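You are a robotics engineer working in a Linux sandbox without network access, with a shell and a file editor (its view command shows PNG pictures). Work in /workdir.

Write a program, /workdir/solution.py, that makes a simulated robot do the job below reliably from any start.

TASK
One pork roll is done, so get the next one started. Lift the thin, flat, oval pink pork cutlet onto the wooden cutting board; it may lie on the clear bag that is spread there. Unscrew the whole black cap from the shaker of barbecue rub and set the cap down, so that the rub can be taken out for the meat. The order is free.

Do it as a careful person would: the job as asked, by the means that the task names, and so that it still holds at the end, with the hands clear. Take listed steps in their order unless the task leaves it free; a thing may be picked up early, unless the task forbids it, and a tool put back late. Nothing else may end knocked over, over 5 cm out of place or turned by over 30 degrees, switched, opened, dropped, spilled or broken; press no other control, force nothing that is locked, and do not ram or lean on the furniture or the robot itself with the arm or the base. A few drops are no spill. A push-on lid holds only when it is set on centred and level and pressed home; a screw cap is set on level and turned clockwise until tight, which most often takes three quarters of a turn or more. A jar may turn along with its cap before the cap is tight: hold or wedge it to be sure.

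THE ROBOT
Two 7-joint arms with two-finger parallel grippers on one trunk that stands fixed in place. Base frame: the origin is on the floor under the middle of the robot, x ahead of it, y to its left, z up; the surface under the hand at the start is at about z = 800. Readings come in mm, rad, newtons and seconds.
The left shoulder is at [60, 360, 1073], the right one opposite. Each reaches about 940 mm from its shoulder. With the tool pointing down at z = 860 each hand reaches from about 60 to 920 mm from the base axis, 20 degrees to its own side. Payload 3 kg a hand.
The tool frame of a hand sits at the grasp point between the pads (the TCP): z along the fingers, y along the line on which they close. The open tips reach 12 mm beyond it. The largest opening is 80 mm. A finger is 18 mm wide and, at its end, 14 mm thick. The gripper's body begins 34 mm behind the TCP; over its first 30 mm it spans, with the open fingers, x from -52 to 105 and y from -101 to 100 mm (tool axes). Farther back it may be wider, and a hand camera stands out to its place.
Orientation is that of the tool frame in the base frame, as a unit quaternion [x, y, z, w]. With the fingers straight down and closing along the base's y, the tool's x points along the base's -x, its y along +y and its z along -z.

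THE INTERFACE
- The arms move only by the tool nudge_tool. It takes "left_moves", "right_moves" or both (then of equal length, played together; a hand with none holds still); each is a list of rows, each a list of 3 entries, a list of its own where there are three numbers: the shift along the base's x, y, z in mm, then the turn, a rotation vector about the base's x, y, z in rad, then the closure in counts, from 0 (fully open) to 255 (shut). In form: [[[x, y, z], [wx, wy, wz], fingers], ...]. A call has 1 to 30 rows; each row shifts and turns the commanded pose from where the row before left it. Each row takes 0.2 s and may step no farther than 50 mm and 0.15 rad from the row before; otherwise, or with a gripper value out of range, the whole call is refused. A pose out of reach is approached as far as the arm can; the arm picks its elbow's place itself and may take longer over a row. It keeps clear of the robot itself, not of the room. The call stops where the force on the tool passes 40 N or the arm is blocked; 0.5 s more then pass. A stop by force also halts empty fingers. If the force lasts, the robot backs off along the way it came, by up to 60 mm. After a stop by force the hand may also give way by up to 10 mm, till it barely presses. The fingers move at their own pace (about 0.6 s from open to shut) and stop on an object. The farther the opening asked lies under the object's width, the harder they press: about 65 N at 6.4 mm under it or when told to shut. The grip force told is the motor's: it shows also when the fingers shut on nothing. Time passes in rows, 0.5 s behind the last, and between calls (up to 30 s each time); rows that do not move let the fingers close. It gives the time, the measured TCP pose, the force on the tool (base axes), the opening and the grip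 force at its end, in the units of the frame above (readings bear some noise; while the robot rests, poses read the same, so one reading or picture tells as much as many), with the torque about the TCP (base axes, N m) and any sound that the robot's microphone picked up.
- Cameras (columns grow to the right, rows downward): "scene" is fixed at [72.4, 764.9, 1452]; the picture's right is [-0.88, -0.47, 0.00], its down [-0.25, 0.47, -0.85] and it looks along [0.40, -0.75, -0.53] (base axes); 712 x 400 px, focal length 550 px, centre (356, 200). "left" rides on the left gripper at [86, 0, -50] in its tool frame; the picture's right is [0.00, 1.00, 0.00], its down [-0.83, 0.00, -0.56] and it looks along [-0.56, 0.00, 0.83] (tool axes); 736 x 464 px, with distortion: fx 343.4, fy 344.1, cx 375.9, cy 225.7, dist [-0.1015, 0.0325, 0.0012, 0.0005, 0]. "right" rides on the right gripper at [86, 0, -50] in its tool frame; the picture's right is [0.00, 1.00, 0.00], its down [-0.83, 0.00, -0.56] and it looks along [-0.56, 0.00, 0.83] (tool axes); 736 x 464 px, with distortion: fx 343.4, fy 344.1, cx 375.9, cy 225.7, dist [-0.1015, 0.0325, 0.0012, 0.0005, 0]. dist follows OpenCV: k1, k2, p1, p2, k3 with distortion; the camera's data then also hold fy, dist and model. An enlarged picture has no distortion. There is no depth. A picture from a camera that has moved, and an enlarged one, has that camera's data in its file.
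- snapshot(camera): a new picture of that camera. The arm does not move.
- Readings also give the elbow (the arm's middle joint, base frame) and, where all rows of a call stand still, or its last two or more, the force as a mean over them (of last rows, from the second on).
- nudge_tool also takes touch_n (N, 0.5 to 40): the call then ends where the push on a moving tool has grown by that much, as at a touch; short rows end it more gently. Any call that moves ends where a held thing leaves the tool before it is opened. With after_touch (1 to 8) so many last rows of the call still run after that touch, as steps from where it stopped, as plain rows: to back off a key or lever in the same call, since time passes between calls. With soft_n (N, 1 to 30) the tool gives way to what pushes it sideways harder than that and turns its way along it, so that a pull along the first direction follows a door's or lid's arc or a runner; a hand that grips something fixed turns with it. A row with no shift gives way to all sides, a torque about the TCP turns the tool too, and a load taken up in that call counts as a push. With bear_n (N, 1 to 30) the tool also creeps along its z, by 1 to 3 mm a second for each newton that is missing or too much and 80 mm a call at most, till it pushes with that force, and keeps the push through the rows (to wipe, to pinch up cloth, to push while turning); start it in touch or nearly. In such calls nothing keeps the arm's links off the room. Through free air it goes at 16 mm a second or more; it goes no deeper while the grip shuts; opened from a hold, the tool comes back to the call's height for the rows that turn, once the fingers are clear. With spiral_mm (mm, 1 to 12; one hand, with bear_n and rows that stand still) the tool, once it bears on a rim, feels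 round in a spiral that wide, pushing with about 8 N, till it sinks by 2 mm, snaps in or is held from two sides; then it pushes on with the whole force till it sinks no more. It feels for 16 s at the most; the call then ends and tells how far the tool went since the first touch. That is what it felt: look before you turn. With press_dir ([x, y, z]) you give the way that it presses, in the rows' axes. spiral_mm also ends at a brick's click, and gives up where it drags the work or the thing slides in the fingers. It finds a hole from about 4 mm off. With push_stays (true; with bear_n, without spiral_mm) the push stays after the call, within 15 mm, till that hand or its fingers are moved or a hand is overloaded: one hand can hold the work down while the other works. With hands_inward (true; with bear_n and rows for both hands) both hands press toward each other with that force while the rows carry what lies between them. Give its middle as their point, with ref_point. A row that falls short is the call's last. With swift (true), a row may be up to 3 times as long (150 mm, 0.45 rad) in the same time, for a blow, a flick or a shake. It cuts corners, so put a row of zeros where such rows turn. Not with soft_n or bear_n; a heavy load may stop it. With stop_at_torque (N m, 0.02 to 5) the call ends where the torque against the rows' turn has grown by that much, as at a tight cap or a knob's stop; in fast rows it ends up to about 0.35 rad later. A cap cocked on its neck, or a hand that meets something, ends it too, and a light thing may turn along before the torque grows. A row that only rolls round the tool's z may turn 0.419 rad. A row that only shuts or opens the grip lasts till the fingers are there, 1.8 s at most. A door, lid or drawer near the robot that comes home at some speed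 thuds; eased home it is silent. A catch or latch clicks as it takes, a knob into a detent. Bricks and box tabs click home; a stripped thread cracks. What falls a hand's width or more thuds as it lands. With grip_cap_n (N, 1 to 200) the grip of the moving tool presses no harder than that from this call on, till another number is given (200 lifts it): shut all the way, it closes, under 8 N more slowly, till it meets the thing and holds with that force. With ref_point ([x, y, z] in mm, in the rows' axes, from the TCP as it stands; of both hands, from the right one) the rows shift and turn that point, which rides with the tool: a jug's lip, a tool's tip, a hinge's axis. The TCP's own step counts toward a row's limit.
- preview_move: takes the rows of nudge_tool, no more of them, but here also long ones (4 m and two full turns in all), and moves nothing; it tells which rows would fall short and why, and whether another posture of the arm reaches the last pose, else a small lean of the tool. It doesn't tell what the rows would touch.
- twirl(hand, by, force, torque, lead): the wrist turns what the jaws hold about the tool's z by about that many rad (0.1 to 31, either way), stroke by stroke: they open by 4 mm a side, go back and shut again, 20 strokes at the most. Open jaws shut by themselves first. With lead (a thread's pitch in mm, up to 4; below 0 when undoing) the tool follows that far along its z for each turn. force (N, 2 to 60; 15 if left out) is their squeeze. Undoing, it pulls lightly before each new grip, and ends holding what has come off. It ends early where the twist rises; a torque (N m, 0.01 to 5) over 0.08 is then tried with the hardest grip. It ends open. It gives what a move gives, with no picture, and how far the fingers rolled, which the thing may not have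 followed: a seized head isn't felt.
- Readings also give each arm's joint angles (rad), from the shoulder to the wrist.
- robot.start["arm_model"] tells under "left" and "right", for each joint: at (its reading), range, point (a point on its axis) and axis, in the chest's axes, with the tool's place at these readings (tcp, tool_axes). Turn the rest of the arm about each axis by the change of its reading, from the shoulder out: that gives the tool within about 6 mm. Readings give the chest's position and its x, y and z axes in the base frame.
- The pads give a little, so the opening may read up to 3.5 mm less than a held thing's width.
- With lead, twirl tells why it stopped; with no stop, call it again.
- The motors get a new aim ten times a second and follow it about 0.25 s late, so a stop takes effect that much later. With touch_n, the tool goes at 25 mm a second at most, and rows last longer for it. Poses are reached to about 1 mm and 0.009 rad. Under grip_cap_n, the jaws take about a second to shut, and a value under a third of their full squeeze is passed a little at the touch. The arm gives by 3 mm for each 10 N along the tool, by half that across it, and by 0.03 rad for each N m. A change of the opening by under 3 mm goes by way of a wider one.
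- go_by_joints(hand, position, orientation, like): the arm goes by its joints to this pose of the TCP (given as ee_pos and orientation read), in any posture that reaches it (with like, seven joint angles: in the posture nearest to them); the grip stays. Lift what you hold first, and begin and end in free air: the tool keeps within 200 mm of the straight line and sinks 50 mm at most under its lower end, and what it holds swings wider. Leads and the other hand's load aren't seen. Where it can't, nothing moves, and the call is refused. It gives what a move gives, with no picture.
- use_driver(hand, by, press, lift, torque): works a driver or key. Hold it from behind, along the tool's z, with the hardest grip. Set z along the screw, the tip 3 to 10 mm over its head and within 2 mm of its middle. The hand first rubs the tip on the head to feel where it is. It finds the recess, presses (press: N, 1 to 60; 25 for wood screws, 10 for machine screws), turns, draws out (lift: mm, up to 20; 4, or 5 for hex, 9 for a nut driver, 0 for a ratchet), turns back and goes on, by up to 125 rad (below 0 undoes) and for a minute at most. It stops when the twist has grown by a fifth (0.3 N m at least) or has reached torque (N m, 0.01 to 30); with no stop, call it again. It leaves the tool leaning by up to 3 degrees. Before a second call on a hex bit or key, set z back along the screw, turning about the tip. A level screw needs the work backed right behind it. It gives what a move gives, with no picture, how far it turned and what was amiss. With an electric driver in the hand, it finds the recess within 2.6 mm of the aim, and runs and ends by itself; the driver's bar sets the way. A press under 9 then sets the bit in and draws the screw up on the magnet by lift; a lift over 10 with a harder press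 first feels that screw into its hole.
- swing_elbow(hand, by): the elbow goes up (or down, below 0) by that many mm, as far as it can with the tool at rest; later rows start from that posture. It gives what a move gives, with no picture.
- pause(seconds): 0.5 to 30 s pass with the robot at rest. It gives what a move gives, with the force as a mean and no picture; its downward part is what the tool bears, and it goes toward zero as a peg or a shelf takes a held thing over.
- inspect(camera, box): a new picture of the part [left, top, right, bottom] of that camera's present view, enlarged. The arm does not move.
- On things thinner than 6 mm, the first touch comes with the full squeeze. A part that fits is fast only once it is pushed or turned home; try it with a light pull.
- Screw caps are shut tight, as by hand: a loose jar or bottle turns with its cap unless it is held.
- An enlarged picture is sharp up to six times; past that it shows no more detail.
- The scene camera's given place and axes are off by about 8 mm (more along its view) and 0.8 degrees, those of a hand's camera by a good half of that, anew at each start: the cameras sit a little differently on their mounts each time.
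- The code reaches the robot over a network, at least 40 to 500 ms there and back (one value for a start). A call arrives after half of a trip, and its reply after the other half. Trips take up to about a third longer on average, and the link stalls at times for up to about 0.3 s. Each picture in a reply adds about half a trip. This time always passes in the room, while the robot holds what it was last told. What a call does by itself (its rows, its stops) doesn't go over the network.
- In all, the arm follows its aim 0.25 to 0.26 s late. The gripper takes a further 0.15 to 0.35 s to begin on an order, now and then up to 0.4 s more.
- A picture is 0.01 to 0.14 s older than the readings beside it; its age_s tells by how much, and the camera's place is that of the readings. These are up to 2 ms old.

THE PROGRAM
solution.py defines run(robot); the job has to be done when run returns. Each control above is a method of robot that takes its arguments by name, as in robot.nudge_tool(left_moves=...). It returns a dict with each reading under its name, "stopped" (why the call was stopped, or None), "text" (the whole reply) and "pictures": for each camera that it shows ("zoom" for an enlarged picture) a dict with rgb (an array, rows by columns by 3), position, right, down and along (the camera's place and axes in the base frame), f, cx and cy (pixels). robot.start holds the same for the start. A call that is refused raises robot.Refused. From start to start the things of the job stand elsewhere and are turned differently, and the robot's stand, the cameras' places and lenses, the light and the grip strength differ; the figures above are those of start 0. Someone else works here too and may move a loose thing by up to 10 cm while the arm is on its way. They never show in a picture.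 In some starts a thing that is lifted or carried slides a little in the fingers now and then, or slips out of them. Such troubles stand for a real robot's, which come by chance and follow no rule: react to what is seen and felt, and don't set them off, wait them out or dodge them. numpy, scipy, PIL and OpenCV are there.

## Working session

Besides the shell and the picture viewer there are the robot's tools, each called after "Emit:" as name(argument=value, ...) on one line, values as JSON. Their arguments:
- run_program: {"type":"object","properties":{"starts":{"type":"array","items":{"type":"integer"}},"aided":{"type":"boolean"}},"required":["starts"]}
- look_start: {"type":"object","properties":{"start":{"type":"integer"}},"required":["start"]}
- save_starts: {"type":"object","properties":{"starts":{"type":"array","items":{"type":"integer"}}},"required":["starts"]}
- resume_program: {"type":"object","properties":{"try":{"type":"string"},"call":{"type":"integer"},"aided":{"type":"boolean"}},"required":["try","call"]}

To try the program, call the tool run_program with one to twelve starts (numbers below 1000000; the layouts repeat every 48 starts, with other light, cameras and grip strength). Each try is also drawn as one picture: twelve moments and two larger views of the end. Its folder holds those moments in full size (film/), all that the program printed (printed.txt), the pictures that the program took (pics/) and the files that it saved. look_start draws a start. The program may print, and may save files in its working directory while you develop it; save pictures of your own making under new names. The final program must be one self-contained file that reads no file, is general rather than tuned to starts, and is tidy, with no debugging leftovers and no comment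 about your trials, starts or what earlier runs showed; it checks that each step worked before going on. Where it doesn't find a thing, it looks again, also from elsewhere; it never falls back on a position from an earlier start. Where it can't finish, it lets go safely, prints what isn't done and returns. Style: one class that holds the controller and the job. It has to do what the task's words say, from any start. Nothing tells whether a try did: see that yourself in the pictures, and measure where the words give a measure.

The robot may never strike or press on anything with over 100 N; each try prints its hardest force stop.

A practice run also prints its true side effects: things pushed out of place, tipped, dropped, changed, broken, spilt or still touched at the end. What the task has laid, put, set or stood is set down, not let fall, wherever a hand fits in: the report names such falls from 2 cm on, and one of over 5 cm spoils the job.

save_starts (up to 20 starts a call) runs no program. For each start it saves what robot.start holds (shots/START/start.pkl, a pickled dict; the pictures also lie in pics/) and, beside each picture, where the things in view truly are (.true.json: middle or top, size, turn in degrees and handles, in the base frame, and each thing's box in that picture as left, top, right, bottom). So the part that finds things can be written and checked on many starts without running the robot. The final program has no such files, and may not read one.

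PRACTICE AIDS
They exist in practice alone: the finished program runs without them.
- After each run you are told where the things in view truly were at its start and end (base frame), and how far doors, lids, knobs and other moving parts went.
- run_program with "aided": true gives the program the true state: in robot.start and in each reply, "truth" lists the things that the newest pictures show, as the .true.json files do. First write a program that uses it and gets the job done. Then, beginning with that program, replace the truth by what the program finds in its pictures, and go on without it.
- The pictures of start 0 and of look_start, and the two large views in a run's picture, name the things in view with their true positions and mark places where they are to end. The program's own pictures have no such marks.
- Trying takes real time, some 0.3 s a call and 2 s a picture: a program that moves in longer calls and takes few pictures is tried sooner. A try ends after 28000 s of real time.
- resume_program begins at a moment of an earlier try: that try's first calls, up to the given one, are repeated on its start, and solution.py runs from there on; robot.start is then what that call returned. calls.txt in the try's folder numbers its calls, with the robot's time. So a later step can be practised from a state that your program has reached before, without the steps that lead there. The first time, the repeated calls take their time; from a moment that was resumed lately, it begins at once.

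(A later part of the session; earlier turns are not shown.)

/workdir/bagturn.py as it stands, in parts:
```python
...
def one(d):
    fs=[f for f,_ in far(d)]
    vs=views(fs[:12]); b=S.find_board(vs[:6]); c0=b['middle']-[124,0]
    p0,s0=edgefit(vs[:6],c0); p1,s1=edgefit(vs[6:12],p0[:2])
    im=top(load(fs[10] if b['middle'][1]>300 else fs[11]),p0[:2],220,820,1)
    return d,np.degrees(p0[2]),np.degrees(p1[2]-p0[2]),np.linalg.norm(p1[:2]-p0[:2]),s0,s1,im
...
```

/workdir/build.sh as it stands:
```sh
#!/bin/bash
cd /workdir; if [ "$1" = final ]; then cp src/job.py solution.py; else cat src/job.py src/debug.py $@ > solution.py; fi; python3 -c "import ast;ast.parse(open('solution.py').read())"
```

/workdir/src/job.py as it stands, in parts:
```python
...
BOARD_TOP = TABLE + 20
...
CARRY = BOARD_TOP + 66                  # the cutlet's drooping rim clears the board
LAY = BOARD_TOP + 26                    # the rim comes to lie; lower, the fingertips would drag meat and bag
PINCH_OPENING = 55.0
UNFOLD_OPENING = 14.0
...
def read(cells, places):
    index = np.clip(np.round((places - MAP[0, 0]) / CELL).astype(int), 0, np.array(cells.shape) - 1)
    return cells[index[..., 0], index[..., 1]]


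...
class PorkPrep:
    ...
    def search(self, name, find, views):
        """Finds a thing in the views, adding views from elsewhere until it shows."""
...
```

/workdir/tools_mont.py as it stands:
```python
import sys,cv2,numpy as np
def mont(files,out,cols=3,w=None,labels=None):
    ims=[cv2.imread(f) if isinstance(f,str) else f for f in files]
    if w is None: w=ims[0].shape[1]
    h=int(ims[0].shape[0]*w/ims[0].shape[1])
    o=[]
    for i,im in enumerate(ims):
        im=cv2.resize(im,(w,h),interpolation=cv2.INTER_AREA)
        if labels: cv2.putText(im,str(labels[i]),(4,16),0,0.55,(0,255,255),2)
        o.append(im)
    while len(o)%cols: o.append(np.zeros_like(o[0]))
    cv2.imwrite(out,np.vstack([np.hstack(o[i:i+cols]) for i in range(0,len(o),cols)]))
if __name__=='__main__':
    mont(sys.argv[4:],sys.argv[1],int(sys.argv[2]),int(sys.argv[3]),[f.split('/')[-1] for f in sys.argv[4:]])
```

Emit:
run_program(starts=[907152,158874,47,45,32,39,201,207,214,219,5031,5025], aided=true)

```text
start 907152: the program ran to its end; ended at 66 s after 35 calls; force stops 0; side effects: none; picture: runs/037_start907152/film.png
truly, at the start (base frame, mm): pounded pork cutlet middle [399.0, 104.0, 804.0]; cutting board top [840.0, 187.0, 820.0], turned -90.0 degrees; barbecue rub shaker middle [361.0, -56.0, 865.0], turned -94.0 degrees; sauce flip lid middle [659.0, -180.0, 991.0], turned to -0.0 degrees (shut 0.0, open 150.0); barbecue sauce bottle middle [660.0, -180.0, 893.0], turned -90.0 degrees; shaker flap middle [358.0, -62.0, 947.0], turned to 62.0 degrees (shut 0.0, open 130.0); black sifter cap middle [361.0, -56.0, 925.0], turned -94.0 degrees; button middle [505.0, -130.0, 817.0], slid to -0.0 (shut 0.0, open 2.0); probe thermometer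 middle [505.0, -215.0, 808.0], turned -90.0 degrees; pastry brush middle [575.0, -260.0, 806.0], turned -90.0 degrees; steel sauce bowl middle [690.0, -285.0, 826.0], turned -90.0 degrees; slab of sliced bacon middle [604.0, 374.0, 826.0]; bacon wrapper middle [596.0, 398.0, 818.0]; tongs middle [518.0, -486.0, 815.0], turned -90.0 degrees; bacon-wrapped pork roll middle [630.0, -492.0, 826.0]; clear zip bag middle [716.0, 187.0, 820.0]
truly, at the end (base frame, mm): pounded pork cutlet middle [676.0, 223.0, 824.0]; cutting board top [840.0, 187.0, 820.0], turned -90.0 degrees; barbecue rub shaker middle [361.0, -56.0, 865.0], turned -94.0 degrees; clear zip bag middle [716.0, 187.0, 820.0]; slab of sliced bacon middle [604.0, 374.0, 826.0]; bamboo cutting board middle [840.0, 187.0, 810.0], turned -92.0 degrees; bacon wrapper middle [596.0, 398.0, 818.0]; pickle slice middle [946.0, 201.0, 845.0], turned -90.0 degrees; pickle slice middle [951.0, 239.0, 845.0], turned 80.0 degrees; blue-rimmed tub lid middle [979.0, 217.0, 877.0], turned -94.0 degrees; pickle slice middle [952.0, 238.0, 837.0], turned -88.0 degrees; pickle slice middle [949.0, 201.0, 837.0], turned 88.0 degrees; yellow mustard bottle middle [986.0, 324.0, 919.0], turned 110.0 degrees; pickle slice middle [951.0, 202.0, 828.0], turned -98.0 degrees; pickle slice middle [954.0, 238.0, 828.0], turned 87.0 degrees; pickle slice middle [973.0, 199.0, 845.0], turned -97.0 degrees
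truly, parts that move: sauce flip lid turns from 0 (shut) to 150 (open) degrees: -0 at the start, -0 to -0 on the way, -0 at the end; shaker flap turns from 0 (shut) to 130 (open) degrees: 62 at the start, 62 to 62 on the way, 62 at the end; button slides from 0 (shut) to 2 (open) mm: -0 at the start, -0 to -0 on the way, -0 at the end
low: tcp z 845.0 F [-0.8, -0.8, -1.0] cutlet [676.0, 223.0, 829.0] 838.0 yaw -90
RESULT bag [716.0, 187.0, 820.0] turn -0.0 cutlet [676.0, 223.0, 824.0] 830.0 board [840.0, 187.0, 820.0]

start 158874: the program ran to its end; ended at 71 s after 35 calls; force stops 0; side effects: none; picture: runs/037_start158874/film.png
truly, at the start (base frame, mm): pounded pork cutlet middle [399.0, 204.0, 804.0]; cutting board top [840.0, 287.0, 820.0], turned -90.0 degrees; barbecue rub shaker middle [244.0, 86.0, 865.0], turned -136.0 degrees; sauce flip lid middle [659.0, -80.0, 991.0], turned to -0.0 degrees (shut 0.0, open 150.0); barbecue sauce bottle middle [660.0, -80.0, 893.0], turned -90.0 degrees; button middle [505.0, -30.0, 817.0], slid to -0.0 (shut 0.0, open 2.0); probe thermometer middle [505.0, -115.0, 808.0], turned -90.0 degrees; steel sauce bowl middle [690.0, -185.0, 826.0], turned -90.0 degrees; slab of sliced bacon middle [604.0, 474.0, 826.0]; pastry brush middle [575.0, -160.0, 806.0], turned -90.0 degrees; bacon wrapper middle [596.0, 498.0, 818.0]; shaker flap middle [238.0, 83.0, 947.0], turned to 62.0 degrees (shut 0.0, open 130.0); black sifter cap middle [244.0, 86.0, 925.0], turned -136.0 degrees; clear zip bag middle [716.0, 287.0, 820.0]; bamboo cutting board middle [840.0, 287.0, 810.0], turned -92.0 degrees; white meat tray middle [982.0, 169.0, 845.0], turned -92.0 degrees
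truly, at the end (base frame, mm): pounded pork cutlet middle [683.0, 312.0, 824.0]; cutting board top [840.0, 287.0, 820.0], turned -90.0 degrees; barbecue rub shaker middle [244.0, 86.0, 865.0], turned -136.0 degrees; clear zip bag middle [715.0, 287.0, 820.0]; bamboo cutting board middle [840.0, 287.0, 810.0], turned -92.0 degrees; slab of sliced bacon middle [604.0, 474.0, 826.0]; bacon wrapper middle [596.0, 498.0, 818.0]; pickle slice middle [946.0, 301.0, 845.0], turned -90.0 degrees; pickle slice middle [951.0, 339.0, 845.0], turned 80.0 degrees; blue-rimmed tub lid middle [979.0, 317.0, 877.0], turned -94.0 degrees; pickle slice middle [949.0, 301.0, 837.0], turned 88.0 degrees; pickle slice middle [952.0, 338.0, 837.0], turned -88.0 degrees; pickle slice middle [951.0, 302.0, 828.0], turned -98.0 degrees; yellow mustard bottle middle [986.0, 424.0, 919.0], turned 110.0 degrees; pickle slice middle [954.0, 338.0, 828.0], turned 87.0 degrees; pickle slice middle [973.0, 299.0, 845.0], turned -97.0 degrees
truly, parts that move: sauce flip lid turns from 0 (shut) to 150 (open) degrees: -0 at the start, -0 to -0 on the way, -0 at the end; button slides from 0 (shut) to 2 (open) mm: -0 at the start, -0 to -0 on the way, -0 at the end; shaker flap turns from 0 (shut) to 130 (open) degrees: 62 at the start, 62 to 62 on the way, 62 at the end; mustard flip lid turns from 0 (shut) to 150 (open) degrees: -0 at the start, -0 to -0 on the way, -0 at the end
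low: tcp z 844.7 F [0.1, 0.1, -1.1] cutlet [685.0, 312.0, 829.0] 838.0 yaw -89
RESULT bag [715.0, 287.0, 820.0] turn 0.5 cutlet [683.0, 312.0, 824.0] 830.0 board [840.0, 287.0, 820.0]

start 47: the program ran to its end; ended at 68 s after 36 calls; force stops 0; side effects: none; picture: runs/037_start47/film.png
truly, at the start (base frame, mm): pounded pork cutlet middle [449.0, 254.0, 804.0]; cutting board top [890.0, 337.0, 820.0], turned -90.0 degrees; barbecue rub shaker middle [464.0, 110.0, 865.0], turned -86.0 degrees; sauce flip lid middle [709.0, -30.0, 991.0], turned to -0.0 degrees (shut 0.0, open 150.0); shaker flap middle [462.0, 103.0, 947.0], turned to 62.0 degrees (shut 0.0, open 130.0); black sifter cap middle [464.0, 110.0, 925.0], turned -86.0 degrees; barbecue sauce bottle middle [710.0, -30.0, 893.0], turned -90.0 degrees; button middle [555.0, 20.0, 817.0], slid to -0.0 (shut 0.0, open 2.0); probe thermometer middle [555.0, -65.0, 808.0], turned -90.0 degrees; pastry brush middle [625.0, -110.0, 806.0], turned -90.0 degrees; steel sauce bowl middle [740.0, -135.0, 826.0], turned -90.0 degrees; slab of sliced bacon middle [654.0, 524.0, 826.0]; bacon wrapper middle [646.0, 548.0, 818.0]; clear zip bag middle [767.0, 337.0, 820.0]; tongs middle [568.0, -336.0, 815.0], turned -90.0 degrees
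truly, at the end (base frame, mm): pounded pork cutlet middle [722.0, 359.0, 824.0]; cutting board top [890.0, 337.0, 820.0], turned -90.0 degrees; barbecue rub shaker middle [464.0, 110.0, 865.0], turned -86.0 degrees; clear zip bag middle [767.0, 337.0, 820.0]; slab of sliced bacon middle [654.0, 524.0, 826.0]; bamboo cutting board middle [890.0, 337.0, 810.0], turned -92.0 degrees; bacon wrapper middle [646.0, 548.0, 818.0]; pickle slice middle [996.0, 351.0, 845.0], turned -90.0 degrees; pickle slice middle [1001.0, 389.0, 845.0], turned 80.0 degrees; pickle slice middle [999.0, 351.0, 837.0], turned 88.0 degrees; blue-rimmed tub lid middle [1029.0, 367.0, 877.0], turned -95.0 degrees; pickle slice middle [1002.0, 388.0, 837.0], turned -88.0 degrees; pickle slice middle [1001.0, 352.0, 828.0], turned -98.0 degrees; pickle slice middle [1004.0, 388.0, 828.0], turned 87.0 degrees; pickle slice middle [1023.0, 349.0, 845.0], turned -98.0 degrees; pickle slice middle [1027.0, 385.0, 845.0], turned 85.0 degrees
truly, parts that move: sauce flip lid turns from 0 (shut) to 150 (open) degrees: -0 at the start, -0 to -0 on the way, -0 at the end; shaker flap turns from 0 (shut) to 130 (open) degrees: 62 at the start, 62 to 62 on the way, 62 at the end; button slides from 0 (shut) to 2 (open) mm: -0 at the start, -0 to -0 on the way, -0 at the end
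low: tcp z 846.3 F [0.5, -0.1, -0.5] cutlet [723.0, 359.0, 830.0] 839.0 yaw -90
RESULT bag [767.0, 337.0, 820.0] turn -0.1 cutlet [722.0, 359.0, 824.0] 830.0 board [890.0, 337.0, 820.0]

start 45: the program ran to its end; ended at 59 s after 34 calls; force stops 0; side effects: none; picture: runs/037_start45/film.png
truly, at the start (base frame, mm): pounded pork cutlet middle [499.0, 254.0, 804.0]; cutting board top [940.0, 337.0, 820.0], turned -90.0 degrees; barbecue rub shaker middle [355.0, 271.0, 865.0], turned -6.0 degrees; shaker flap middle [361.0, 268.0, 947.0], turned to 62.0 degrees (shut 0.0, open 130.0); black sifter cap middle [355.0, 271.0, 925.0], turned -6.0 degrees; button middle [605.0, 20.0, 817.0], slid to -0.0 (shut 0.0, open 2.0); probe thermometer middle [605.0, -65.0, 808.0], turned -90.0 degrees; bacon wrapper middle [696.0, 548.0, 818.0]; slab of sliced bacon middle [704.0, 524.0, 826.0]
truly, at the end (base frame, mm): pounded pork cutlet middle [777.0, 357.0, 824.0]; cutting board top [940.0, 337.0, 820.0], turned -90.0 degrees; barbecue rub shaker middle [355.0, 271.0, 865.0], turned -6.0 degrees; clear zip bag middle [817.0, 337.0, 820.0]; bamboo cutting board middle [940.0, 337.0, 810.0], turned -92.0 degrees; slab of sliced bacon middle [704.0, 524.0, 826.0]; bacon wrapper middle [696.0, 548.0, 818.0]; pickle slice middle [1046.0, 351.0, 845.0], turned -90.0 degrees; pickle slice middle [1051.0, 389.0, 845.0], turned 80.0 degrees; pickle slice middle [1049.0, 351.0, 837.0], turned 88.0 degrees; blue-rimmed tub lid middle [1079.0, 367.0, 877.0], turned -95.0 degrees; pickle slice middle [1052.0, 388.0, 837.0], turned -88.0 degrees; pickle slice middle [1051.0, 352.0, 828.0], turned -98.0 degrees; pickle slice middle [1054.0,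 388.0, 828.0], turned 87.0 degrees; pickle slice middle [1073.0, 349.0, 845.0], turned -98.0 degrees; yellow mustard bottle middle [1087.0, 474.0, 919.0], turned 110.0 degrees
truly, parts that move: shaker flap turns from 0 (shut) to 130 (open) degrees: 62 at the start, 62 to 62 on the way, 62 at the end; button slides from 0 (shut) to 2 (open) mm: -0 at the start, -0 to -0 on the way, -0 at the end; sauce flip lid turns from 0 (shut) to 150 (open) degrees: -0 at the start, -0 to -0 on the way, -0 at the end
low: tcp z 846.8 F [0.3, -0.4, -0.5] cutlet [777.0, 357.0, 829.0] 838.0 yaw -51
RESULT bag [817.0, 337.0, 820.0] turn -0.1 cutlet [777.0, 357.0, 824.0] 830.0 board [940.0, 337.0, 820.0]

start 32: the program ran to its end; ended at 62 s after 34 calls; force stops 0; side effects: none; picture: runs/037_start32/film.png
truly, at the start (base frame, mm): pounded pork cutlet middle [499.0, 204.0, 804.0]; cutting board top [940.0, 287.0, 820.0], turned -90.0 degrees; barbecue rub shaker middle [366.0, -57.0, 865.0], turned 38.0 degrees; sauce flip lid middle [759.0, -80.0, 991.0], turned to -0.0 degrees (shut 0.0, open 150.0); barbecue sauce bottle middle [760.0, -80.0, 893.0], turned -90.0 degrees; shaker flap middle [372.0, -55.0, 947.0], turned to 62.0 degrees (shut 0.0, open 130.0); button middle [605.0, -30.0, 817.0], slid to -0.0 (shut 0.0, open 2.0); probe thermometer middle [605.0, -115.0, 808.0], turned -90.0 degrees; black sifter cap middle [366.0, -57.0, 925.0], turned 38.0 degrees; pastry brush middle [675.0, -160.0, 806.0], turned -90.0 degrees; steel sauce bowl middle [790.0, -185.0, 826.0], turned -90.0 degrees; slab of sliced bacon middle [704.0, 474.0, 826.0]; bacon wrapper middle [696.0, 498.0, 818.0]; tongs middle [618.0, -386.0, 815.0], turned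 -90.0 degrees; bacon-wrapped pork roll middle [730.0, -392.0, 826.0]; ham slice middle [837.0, -337.0, 803.0]
truly, at the end (base frame, mm): pounded pork cutlet middle [779.0, 318.0, 824.0]; cutting board top [940.0, 287.0, 820.0], turned -90.0 degrees; barbecue rub shaker middle [366.0, -57.0, 865.0], turned 38.0 degrees; clear zip bag middle [817.0, 287.0, 820.0]; slab of sliced bacon middle [704.0, 474.0, 826.0]; bamboo cutting board middle [940.0, 287.0, 810.0], turned -92.0 degrees; bacon wrapper middle [696.0, 498.0, 818.0]; pickle slice middle [1046.0, 301.0, 845.0], turned -90.0 degrees; pickle slice middle [1051.0, 339.0, 845.0], turned 80.0 degrees; blue-rimmed tub lid middle [1079.0, 317.0, 877.0], turned -94.0 degrees; pickle slice middle [1049.0, 301.0, 837.0], turned 88.0 degrees; pickle slice middle [1052.0, 338.0, 837.0], turned -88.0 degrees; pickle slice middle [1051.0, 302.0, 828.0], turned -98.0 degrees; yellow mustard bottle middle [1086.0, 424.0, 919.0], turned 110.0 degrees; pickle slice middle [1054.0, 338.0, 828.0], turned 87.0 degrees; pickle slice middle [1073.0, 299.0, 845.0], turned -97.0 degrees
truly, parts that move: sauce flip lid turns from 0 (shut) to 150 (open) degrees: -0 at the start, -0 to -0 on the way, -0 at the end; shaker flap turns from 0 (shut) to 130 (open) degrees: 62 at the start, 62 to 62 on the way, 62 at the end; button slides from 0 (shut) to 2 (open) mm: -0 at the start, -0 to -0 on the way, -0 at the end
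low: tcp z 847.8 F [-0.5, 0.1, -1.2] cutlet [774.0, 317.0, 832.0] 842.0 yaw -90
RESULT bag [817.0, 287.0, 820.0] turn -0.4 cutlet [779.0, 318.0, 824.0] 830.0 board [940.0, 287.0, 820.0]

start 39: the program ran to its end; ended at 59 s after 34 calls; force stops 0; side effects: none; picture: runs/037_start39/film.png
truly, at the start (base frame, mm): pounded pork cutlet middle [449.0, -246.0, 804.0]; cutting board top [890.0, -163.0, 820.0], turned -90.0 degrees; barbecue rub shaker middle [423.0, -470.0, 865.0], turned 1.0 degrees; shaker flap middle [429.0, -472.0, 947.0], turned to 62.0 degrees (shut 0.0, open 130.0); black sifter cap middle [423.0, -470.0, 925.0], turned 1.0 degrees; sauce flip lid middle [709.0, -530.0, 991.0], turned to -0.0 degrees (shut 0.0, open 150.0); button middle [555.0, -480.0, 817.0], slid to -0.0 (shut 0.0, open 2.0); probe thermometer middle [555.0, -565.0, 808.0], turned -90.0 degrees; barbecue sauce bottle middle [710.0, -530.0, 893.0], turned -90.0 degrees; slab of sliced bacon middle [654.0, 24.0, 826.0]; bacon wrapper middle [646.0, 48.0, 818.0]; pastry brush middle [625.0, -610.0, 806.0], turned -90.0 degrees; clear zip bag middle [766.0, -163.0, 820.0]; steel sauce bowl middle [740.0, -635.0, 826.0], turned -90.0 degrees
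truly, at the end (base frame, mm): pounded pork cutlet middle [710.0, -244.0, 824.0]; cutting board top [890.0, -163.0, 820.0], turned -90.0 degrees; barbecue rub shaker middle [423.0, -470.0, 865.0], turned 1.0 degrees; clear zip bag middle [761.0, -164.0, 820.0]; sauce flip lid middle [709.0, -530.0, 991.0], turned to -0.0 degrees (shut 0.0, open 150.0); bamboo cutting board middle [890.0, -163.0, 810.0], turned -92.0 degrees; barbecue sauce bottle middle [710.0, -530.0, 893.0], turned -90.0 degrees; pickle slice middle [996.0, -149.0, 845.0], turned -90.0 degrees; slab of sliced bacon middle [654.0, 24.0, 826.0]; pickle slice middle [999.0, -149.0, 837.0], turned 88.0 degrees; pickle slice middle [1001.0, -148.0, 828.0], turned -98.0 degrees; blue-rimmed tub lid middle [1029.0, -133.0, 877.0], turned -94.0 degrees; white meat tray middle [1032.0, -281.0, 845.0], turned -92.0 degrees; pickle slice middle [1001.0, -111.0, 845.0], turned 80.0 degrees; sliced ham pack middle [1031.0, -281.0, 836.0]; pickle slice middle [1023.0, -151.0, 845.0], turned -97.0 degrees
truly, parts that move: shaker flap turns from 0 (shut) to 130 (open) degrees: 62 at the start, 62 to 62 on the way, 62 at the end; sauce flip lid turns from 0 (shut) to 150 (open) degrees: -0 at the start, -0 to -0 on the way, -0 at the end; button slides from 0 (shut) to 2 (open) mm: -0 at the start, -0 to -0 on the way, -0 at the end; kettle lid vent turns from 0 (shut) to 45 (open) degrees: 45 at the start, 45 to 45 on the way, 45 at the end
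low: tcp z 846.1 F [-0.1, -0.5, -1.0] cutlet [709.0, -244.0, 830.0] 842.0 yaw 89
RESULT bag [761.0, -164.0, 820.0] turn -2.1 cutlet [710.0, -244.0, 824.0] 830.0 board [890.0, -163.0, 820.0]

start 201: the program ran to its end; ended at 57 s after 34 calls; force stops 0; side effects: none; picture: runs/037_start201/film.png
truly, at the start (base frame, mm): pounded pork cutlet middle [399.0, -96.0, 804.0]; cutting board top [840.0, -13.0, 820.0], turned -90.0 degrees; barbecue rub shaker middle [261.0, -89.0, 865.0], turned 38.0 degrees; sauce flip lid middle [659.0, -380.0, 991.0], turned to -0.0 degrees (shut 0.0, open 150.0); barbecue sauce bottle middle [660.0, -380.0, 893.0], turned -90.0 degrees; slab of sliced bacon middle [604.0, 174.0, 826.0]; bacon wrapper middle [596.0, 198.0, 818.0]; button middle [505.0, -330.0, 817.0], slid to -0.0 (shut 0.0, open 2.0); probe thermometer middle [505.0, -415.0, 808.0], turned -90.0 degrees; pastry brush middle [575.0, -460.0, 806.0], turned -90.0 degrees; shaker flap middle [267.0, -87.0, 947.0], turned to 62.0 degrees (shut 0.0, open 130.0); clear zip bag middle [716.0, -13.0, 820.0]; steel sauce bowl middle [690.0, -485.0, 826.0], turned -90.0 degrees; black sifter cap middle [261.0, -89.0, 925.0], turned 38.0 degrees
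truly, at the end (base frame, mm): pounded pork cutlet middle [675.0, 14.0, 824.0]; cutting board top [840.0, -13.0, 820.0], turned -90.0 degrees; barbecue rub shaker middle [261.0, -89.0, 865.0], turned 38.0 degrees; clear zip bag middle [716.0, -15.0, 820.0]; slab of sliced bacon middle [604.0, 174.0, 826.0]; bamboo cutting board middle [840.0, -13.0, 810.0], turned -92.0 degrees; bacon wrapper middle [596.0, 198.0, 818.0]; pickle slice middle [946.0, 1.0, 845.0], turned -90.0 degrees; pickle slice middle [951.0, 39.0, 845.0], turned 80.0 degrees; blue-rimmed tub lid middle [979.0, 17.0, 877.0], turned -95.0 degrees; pickle slice middle [949.0, 1.0, 837.0], turned 88.0 degrees; pickle slice middle [952.0, 38.0, 837.0], turned -88.0 degrees; pickle slice middle [951.0, 2.0, 828.0], turned -98.0 degrees; yellow mustard bottle middle [987.0, 124.0, 919.0], turned 110.0 degrees; pickle slice middle [954.0, 38.0, 828.0], turned 87.0 degrees; pickle slice middle [973.0, -1.0, 845.0], turned -98.0 degrees
truly, parts that move: sauce flip lid turns from 0 (shut) to 150 (open) degrees: -0 at the start, -0 to -0 on the way, -0 at the end; button slides from 0 (shut) to 2 (open) mm: -0 at the start, -0 to -0 on the way, -0 at the end; shaker flap turns from 0 (shut) to 130 (open) degrees: 62 at the start, 62 to 62 on the way, 62 at the end; kettle lid vent turns from 0 (shut) to 45 (open) degrees: 45 at the start, 45 to 45 on the way, 45 at the end
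low: tcp z 846.5 F [0.4, 0.0, -0.3] cutlet [676.0, 13.0, 828.0] 836.0 yaw -140
RESULT bag [716.0, -15.0, 820.0] turn 0.5 cutlet [675.0, 14.0, 824.0] 830.0 board [840.0, -13.0, 820.0]

start 207: the program ran to its end; ended at 61 s after 34 calls; force stops 0; side effects: none; picture: runs/037_start207/film.png
truly, at the start (base frame, mm): pounded pork cutlet middle [399.0, 404.0, 804.0]; cutting board top [840.0, 487.0, 820.0], turned -90.0 degrees; barbecue rub shaker middle [418.0, 168.0, 865.0], turned 37.0 degrees; sauce flip lid middle [659.0, 120.0, 991.0], turned to -0.0 degrees (shut 0.0, open 150.0); barbecue sauce bottle middle [660.0, 120.0, 893.0], turned -90.0 degrees; shaker flap middle [424.0, 170.0, 947.0], turned to 62.0 degrees (shut 0.0, open 130.0); black sifter cap middle [418.0, 168.0, 925.0], turned 37.0 degrees; steel sauce bowl middle [690.0, 15.0, 826.0], turned -90.0 degrees; pastry brush middle [575.0, 40.0, 806.0], turned -90.0 degrees; slab of sliced bacon middle [604.0, 674.0, 826.0]; bacon wrapper middle [596.0, 698.0, 818.0]; probe thermometer middle [505.0, 85.0, 808.0], turned -90.0 degrees; button middle [505.0, 170.0, 817.0], slid to -0.0 (shut 0.0, open 2.0); bacon-wrapped pork roll middle [630.0, -192.0, 826.0]; clear zip bag middle [716.0, 487.0, 820.0]; tongs middle [518.0, -186.0, 815.0], turned -90.0 degrees
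truly, at the end (base frame, mm): pounded pork cutlet middle [677.0, 409.0, 824.0]; cutting board top [840.0, 487.0, 820.0], turned -90.0 degrees; barbecue rub shaker middle [418.0, 168.0, 865.0], turned 37.0 degrees; clear zip bag middle [716.0, 487.0, 820.0]; sauce flip lid middle [659.0, 120.0, 991.0], turned to -0.0 degrees (shut 0.0, open 150.0); bamboo cutting board middle [840.0, 487.0, 810.0], turned -92.0 degrees; barbecue sauce bottle middle [660.0, 120.0, 893.0], turned -90.0 degrees; pickle slice middle [946.0, 501.0, 845.0], turned -90.0 degrees; slab of sliced bacon middle [604.0, 674.0, 826.0]; pickle slice middle [949.0, 501.0, 837.0], turned 88.0 degrees; shaker flap middle [424.0, 170.0, 947.0], turned to 62.0 degrees (shut 0.0, open 130.0); blue-rimmed tub lid middle [979.0, 517.0, 877.0], turned -94.0 degrees; pickle slice middle [951.0, 502.0, 828.0], turned -98.0 degrees; pickle slice middle [951.0, 539.0, 845.0], turned 80.0 degrees; pickle slice middle [973.0, 499.0, 845.0], turned -97.0 degrees; white meat tray middle [982.0, 369.0, 845.0], turned -92.0 degrees
truly, parts that move: sauce flip lid turns from 0 (shut) to 150 (open) degrees: -0 at the start, -0 to -0 on the way, -0 at the end; shaker flap turns from 0 (shut) to 130 (open) degrees: 62 at the start, 62 to 62 on the way, 62 at the end; button slides from 0 (shut) to 2 (open) mm: -0 at the start, -0 to -0 on the way, -0 at the end; smoker lid turns from 0 (shut) to 102 (open) degrees: -0 at the start, -0 to -0 on the way, -0 at the end
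low: tcp z 848.3 F [0.0, 0.1, -0.3] cutlet [678.0, 409.0, 832.0] 841.0 yaw -89
RESULT bag [716.0, 487.0, 820.0] turn -0.0 cutlet [677.0, 409.0, 824.0] 830.0 board [840.0, 487.0, 820.0]

start 214: the program ran to its end; ended at 70 s after 35 calls; force stops 0; side effects: none; picture: runs/037_start214/film.png
truly, at the start (base frame, mm): pounded pork cutlet middle [449.0, -46.0, 804.0]; cutting board top [890.0, 37.0, 820.0], turned -90.0 degrees; barbecue rub shaker middle [277.0, -145.0, 865.0], turned -22.0 degrees; sauce flip lid middle [709.0, -330.0, 991.0], turned to -0.0 degrees (shut 0.0, open 150.0); barbecue sauce bottle middle [710.0, -330.0, 893.0], turned -90.0 degrees; shaker flap middle [282.0, -149.0, 947.0], turned to 62.0 degrees (shut 0.0, open 130.0); black sifter cap middle [277.0, -145.0, 925.0], turned -22.0 degrees; button middle [555.0, -280.0, 817.0], slid to -0.0 (shut 0.0, open 2.0); probe thermometer middle [555.0, -365.0, 808.0], turned -90.0 degrees; pastry brush middle [625.0, -410.0, 806.0], turned -90.0 degrees; steel sauce bowl middle [740.0, -435.0, 826.0], turned -90.0 degrees; slab of sliced bacon middle [654.0, 224.0, 826.0]; bacon wrapper middle [646.0, 248.0, 818.0]; clear zip bag middle [767.0, 37.0, 820.0]
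truly, at the end (base frame, mm): pounded pork cutlet middle [738.0, 70.0, 824.0]; cutting board top [890.0, 37.0, 820.0], turned -90.0 degrees; barbecue rub shaker middle [277.0, -145.0, 865.0], turned -22.0 degrees; clear zip bag middle [773.0, 47.0, 820.0]; slab of sliced bacon middle [654.0, 224.0, 826.0]; bamboo cutting board middle [890.0, 37.0, 810.0], turned -92.0 degrees; bacon wrapper middle [646.0, 248.0, 818.0]; pickle slice middle [996.0, 51.0, 845.0], turned -90.0 degrees; pickle slice middle [1001.0, 89.0, 845.0], turned 80.0 degrees; blue-rimmed tub lid middle [1029.0, 67.0, 877.0], turned -95.0 degrees; pickle slice middle [999.0, 51.0, 837.0], turned 88.0 degrees; pickle slice middle [1002.0, 88.0, 837.0], turned -88.0 degrees; pickle slice middle [1001.0, 52.0, 828.0], turned -98.0 degrees; yellow mustard bottle middle [1037.0, 174.0, 919.0], turned 110.0 degrees; pickle slice middle [1004.0, 88.0, 828.0], turned 87.0 degrees; pickle slice middle [1023.0, 49.0, 845.0], turned -98.0 degrees
truly, parts that move: sauce flip lid turns from 0 (shut) to 150 (open) degrees: -0 at the start, -0 to -0 on the way, -0 at the end; shaker flap turns from 0 (shut) to 130 (open) degrees: 62 at the start, 62 to 62 on the way, 62 at the end; button slides from 0 (shut) to 2 (open) mm: -0 at the start, -0 to -0 on the way, -0 at the end; kettle lid vent turns from 0 (shut) to 45 (open) degrees: 45 at the start, 45 to 45 on the way, 45 at the end
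low: tcp z 844.5 F [-0.1, 0.8, -0.5] cutlet [738.0, 71.0, 829.0] 841.0 yaw -89
RESULT bag [773.0, 47.0, 820.0] turn -3.0 cutlet [738.0, 70.0, 824.0] 829.0 board [890.0, 37.0, 820.0]

start 219: the program ran to its end; ended at 73 s after 34 calls; force stops 0; side effects: none; picture: runs/037_start219/film.png
truly, at the start (base frame, mm): pounded pork cutlet middle [399.0, 504.0, 804.0]; cutting board top [840.0, 587.0, 820.0], turned -90.0 degrees; barbecue rub shaker middle [285.0, 115.0, 865.0], turned -84.0 degrees; sauce flip lid middle [659.0, 220.0, 991.0], turned to -0.0 degrees (shut 0.0, open 150.0); shaker flap middle [284.0, 108.0, 947.0], turned to 62.0 degrees (shut 0.0, open 130.0); black sifter cap middle [285.0, 115.0, 925.0], turned -84.0 degrees; barbecue sauce bottle middle [660.0, 220.0, 893.0], turned -90.0 degrees; pastry brush middle [575.0, 140.0, 806.0], turned -90.0 degrees; probe thermometer middle [505.0, 185.0, 808.0], turned -90.0 degrees; button middle [505.0, 270.0, 817.0], slid to -0.0 (shut 0.0, open 2.0); tongs middle [518.0, -86.0, 815.0], turned -90.0 degrees; steel sauce bowl middle [690.0, 115.0, 826.0], turned -90.0 degrees; bacon-wrapped pork roll middle [630.0, -92.0, 826.0]
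truly, at the end (base frame, mm): pounded pork cutlet middle [672.0, 513.0, 824.0]; cutting board top [840.0, 587.0, 820.0], turned -90.0 degrees; barbecue rub shaker middle [285.0, 115.0, 865.0], turned -84.0 degrees; clear zip bag middle [717.0, 587.0, 820.0]; sauce flip lid middle [659.0, 220.0, 991.0], turned to -0.0 degrees (shut 0.0, open 150.0); bamboo cutting board middle [840.0, 587.0, 810.0], turned -92.0 degrees; barbecue sauce bottle middle [660.0, 220.0, 893.0], turned -90.0 degrees; pickle slice middle [947.0, 601.0, 845.0], turned -90.0 degrees; slab of sliced bacon middle [604.0, 774.0, 826.0]; pickle slice middle [949.0, 601.0, 837.0], turned 88.0 degrees; blue-rimmed tub lid middle [979.0, 617.0, 877.0], turned -95.0 degrees; pickle slice middle [951.0, 602.0, 828.0], turned -98.0 degrees; pickle slice middle [951.0, 639.0, 845.0], turned 80.0 degrees; pickle slice middle [973.0, 599.0, 845.0], turned -98.0 degrees; white meat tray middle [982.0, 469.0, 845.0], turned -92.0 degrees; bacon wrapper middle [596.0, 798.0, 818.0]
truly, parts that move: sauce flip lid turns from 0 (shut) to 150 (open) degrees: -0 at the start, -0 to -0 on the way, -0 at the end; shaker flap turns from 0 (shut) to 130 (open) degrees: 62 at the start, 62 to 62 on the way, 62 at the end; button slides from 0 (shut) to 2 (open) mm: -0 at the start, -0 to -0 on the way, -0 at the end; smoker lid turns from 0 (shut) to 102 (open) degrees: -0 at the start, -0 to -0 on the way, -0 at the end; smoker chimney cap turns from 0 (shut) to 100 (open) degrees: 100 at the start, 100 to 100 on the way, 100 at the end
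low: tcp z 847.6 F [-0.8, 0.2, -1.3] cutlet [670.0, 513.0, 833.0] 842.0 yaw -89
RESULT bag [717.0, 587.0, 820.0] turn -0.1 cutlet [672.0, 513.0, 824.0] 830.0 board [840.0, 587.0, 820.0]

start 5031: the program ran to its end; ended at 60 s after 34 calls; force stops 0; side effects: none; picture: runs/037_start5031/film.png
truly, at the start (base frame, mm): pounded pork cutlet middle [449.0, -246.0, 804.0]; cutting board top [890.0, -163.0, 820.0], turned -90.0 degrees; barbecue rub shaker middle [423.0, -470.0, 865.0], turned 1.0 degrees; shaker flap middle [429.0, -472.0, 947.0], turned to 62.0 degrees (shut 0.0, open 130.0); black sifter cap middle [423.0, -470.0, 925.0], turned 1.0 degrees; button middle [555.0, -480.0, 817.0], slid to -0.0 (shut 0.0, open 2.0); sauce flip lid middle [709.0, -530.0, 991.0], turned to -0.0 degrees (shut 0.0, open 150.0); probe thermometer middle [555.0, -565.0, 808.0], turned -90.0 degrees; barbecue sauce bottle middle [710.0, -530.0, 893.0], turned -90.0 degrees; slab of sliced bacon middle [654.0, 24.0, 826.0]; bacon wrapper middle [646.0, 48.0, 818.0]; pastry brush middle [625.0, -610.0, 806.0], turned -90.0 degrees; clear zip bag middle [766.0, -163.0, 820.0]; steel sauce bowl middle [740.0, -635.0, 826.0], turned -90.0 degrees
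truly, at the end (base frame, mm): pounded pork cutlet middle [735.0, -241.0, 824.0]; cutting board top [890.0, -163.0, 820.0], turned -90.0 degrees; barbecue rub shaker middle [423.0, -470.0, 865.0], turned 1.0 degrees; clear zip bag middle [770.0, -163.0, 820.0]; sauce flip lid middle [709.0, -530.0, 991.0], turned to -0.0 degrees (shut 0.0, open 150.0); bamboo cutting board middle [890.0, -163.0, 810.0], turned -92.0 degrees; barbecue sauce bottle middle [710.0, -530.0, 893.0], turned -90.0 degrees; pickle slice middle [996.0, -149.0, 845.0], turned -90.0 degrees; pickle slice middle [999.0, -149.0, 837.0], turned 88.0 degrees; slab of sliced bacon middle [654.0, 24.0, 826.0]; blue-rimmed tub lid middle [1029.0, -133.0, 877.0], turned -94.0 degrees; pickle slice middle [1001.0, -148.0, 828.0], turned -98.0 degrees; pickle slice middle [1001.0, -111.0, 845.0], turned 80.0 degrees; pickle slice middle [1023.0, -151.0, 845.0], turned -97.0 degrees; pickle slice middle [1002.0, -112.0, 837.0], turned -88.0 degrees; white meat tray middle [1032.0, -281.0, 845.0], turned -92.0 degrees
truly, parts that move: shaker flap turns from 0 (shut) to 130 (open) degrees: 62 at the start, 62 to 62 on the way, 62 at the end; button slides from 0 (shut) to 2 (open) mm: -0 at the start, -0 to -0 on the way, -0 at the end; sauce flip lid turns from 0 (shut) to 150 (open) degrees: -0 at the start, -0 to -0 on the way, -0 at the end; kettle lid vent turns from 0 (shut) to 45 (open) degrees: 45 at the start, 45 to 45 on the way, 45 at the end
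low: tcp z 846.0 F [0.5, 0.5, -0.9] cutlet [729.0, -242.0, 830.0] 839.0 yaw 90
RESULT bag [770.0, -163.0, 820.0] turn -1.2 cutlet [735.0, -241.0, 824.0] 830.0 board [890.0, -163.0, 820.0]

start 5025: the program ran to its end; ended at 80 s after 35 calls; force stops 0; side effects: none; picture: runs/037_start5025/film.png
truly, at the start (base frame, mm): pounded pork cutlet middle [499.0, 304.0, 804.0]; cutting board top [940.0, 387.0, 820.0], turned -90.0 degrees; barbecue rub shaker middle [379.0, 310.0, 865.0], turned 62.0 degrees; shaker flap middle [384.0, 315.0, 947.0], turned to 62.0 degrees (shut 0.0, open 130.0); black sifter cap middle [379.0, 310.0, 925.0], turned 62.0 degrees; sauce flip lid middle [759.0, 20.0, 991.0], turned to -0.0 degrees (shut 0.0, open 150.0); button middle [605.0, 70.0, 817.0], slid to -0.0 (shut 0.0, open 2.0); probe thermometer middle [605.0, -15.0, 808.0], turned -90.0 degrees; barbecue sauce bottle middle [760.0, 20.0, 893.0], turned -90.0 degrees; pastry brush middle [675.0, -60.0, 806.0], turned -90.0 degrees; bacon wrapper middle [696.0, 598.0, 818.0]; slab of sliced bacon middle [704.0, 574.0, 826.0]
truly, at the end (base frame, mm): pounded pork cutlet middle [771.0, 348.0, 824.0]; cutting board top [940.0, 387.0, 820.0], turned -90.0 degrees; barbecue rub shaker middle [379.0, 310.0, 865.0], turned 62.0 degrees; clear zip bag middle [816.0, 387.0, 820.0]; bamboo cutting board middle [940.0, 387.0, 810.0], turned -92.0 degrees; slab of sliced bacon middle [704.0, 574.0, 826.0]; sauce flip lid middle [759.0, 20.0, 991.0], turned to -0.0 degrees (shut 0.0, open 150.0); bacon wrapper middle [696.0, 598.0, 818.0]; pickle slice middle [1049.0, 401.0, 837.0], turned 88.0 degrees; blue-rimmed tub lid middle [1079.0, 417.0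, 877.0], turned -95.0 degrees; barbecue sauce bottle middle [760.0, 20.0, 893.0], turned -90.0 degrees; pickle slice middle [1073.0, 399.0, 845.0], turned -98.0 degrees; pickle slice middle [1075.0, 399.0, 837.0], turned 90.0 degrees; pickle tub middle [1079.0, 417.0, 849.0], turned -95.0 degrees; white meat tray middle [1082.0, 269.0, 845.0], turned -92.0 degrees; sliced ham pack middle [1081.0, 269.0, 836.0]
truly, parts that move: shaker flap turns from 0 (shut) to 130 (open) degrees: 62 at the start, 62 to 62 on the way, 62 at the end; sauce flip lid turns from 0 (shut) to 150 (open) degrees: -0 at the start, -0 to -0 on the way, -0 at the end; button slides from 0 (shut) to 2 (open) mm: -0 at the start, -0 to -0 on the way, -0 at the end
low: tcp z 844.7 F [0.4, -0.6, -0.6] cutlet [771.0, 349.0, 829.0] 837.0 yaw -190
RESULT bag [816.0, 387.0, 820.0] turn 0.2 cutlet [771.0, 348.0, 824.0] 830.0 board [940.0, 387.0, 820.0]
```

```bash
cd /workdir && python3 - <<'EOF'
s=open('src/job.py').read()
a='LAY = BOARD_TOP + 26                    # the rim comes to lie; lower, the fingertips would drag meat and bag\n'
b='LAY = BOARD_TOP + 28                    # the rim is down; the fingertips cannot drag the meat and the bag\n'
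assert s.count(a)==1; open('src/job.py','w').write(s.replace(a,b))
EOF
./build.sh final && diff solution.py v/solution_final_backup.py; md5sum solution.py
cat > fresh.py <<'EOF'
import os,re,random,sys
used={int(re.search(r'start(\d+)',d).group(1)) for d in os.listdir('runs') if 'start' in d}|{int(d) for d in os.listdir('shots') if d.isdigit()}
lay=list(range(48)); random.shuffle(lay)
for k in range(0,48,12):
    out=[]
    for l in lay[k:k+12]:
        n=48*random.randrange(2100,20000)+l
        assert n not in used; out.append(n)
    print(out)
EOF
python3 fresh.py | tee v/fresh.txt; sed -i "s/c0=b\['middle'\]-\[124,0\]/a=np.array([S.unit(b['yaw']),S.unit(b['yaw']+np.pi\/2)]); cs=np.array([b['middle']+(S.BOARD_SIZE\/2*[i,j])@a for i in(-1,1) for j in(-1,1)]); c0=cs[cs.sum(1).argmin()]+[152,188]/" bagturn.py; grep -n 'c0=' bagturn.py
```

```text
26d25
< LAY = BOARD_TOP + 28                    # the rim is down; the fingertips cannot drag the meat and the bag
28d26
< UNFOLD_OPENING = 14.0
539c537
<         """Takes the cutlet over the spot, lowers it and lets its fold spread; ends early if it slips out."""
---
>         """Takes the cutlet over the spot and lowers it until it lies; ends early if it slips out."""
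544,545c542
<         self.move(hand, at(spot, LAY), step=5, touch_n=4)
<         self.grip(hand, UNFOLD_OPENING, 2)
---
>         self.move(hand, at(spot, BOARD_TOP + 20), step=5, touch_n=4)
7e366923353a0015e373cc449726afa4  solution.py
[874811, 452126, 266400, 630450, 141096, 160195, 755143, 127623, 864405, 308214, 656444, 854789]
[858204, 677146, 436922, 254157, 596620, 783199, 636281, 936998, 568792, 717809, 216260, 881769]
[922750, 702735, 237541, 199818, 930448, 824861, 418785, 115812, 897315, 396493, 585862, 254977]
[749699, 424603, 395497, 316779, 237599, 450318, 852800, 167506, 741608, 610775, 469156, 360482]
45:    vs=views(fs[:12]); b=S.find_board(vs[:6]); a=np.array([S.unit(b['yaw']),S.unit(b['yaw']+np.pi/2)]); cs=np.array([b['middle']+(S.BOARD_SIZE/2*[i,j])@a for i in(-1,1) for j in(-1,1)]); c0=cs[cs.sum(1).argmin()]+[152,188]
```

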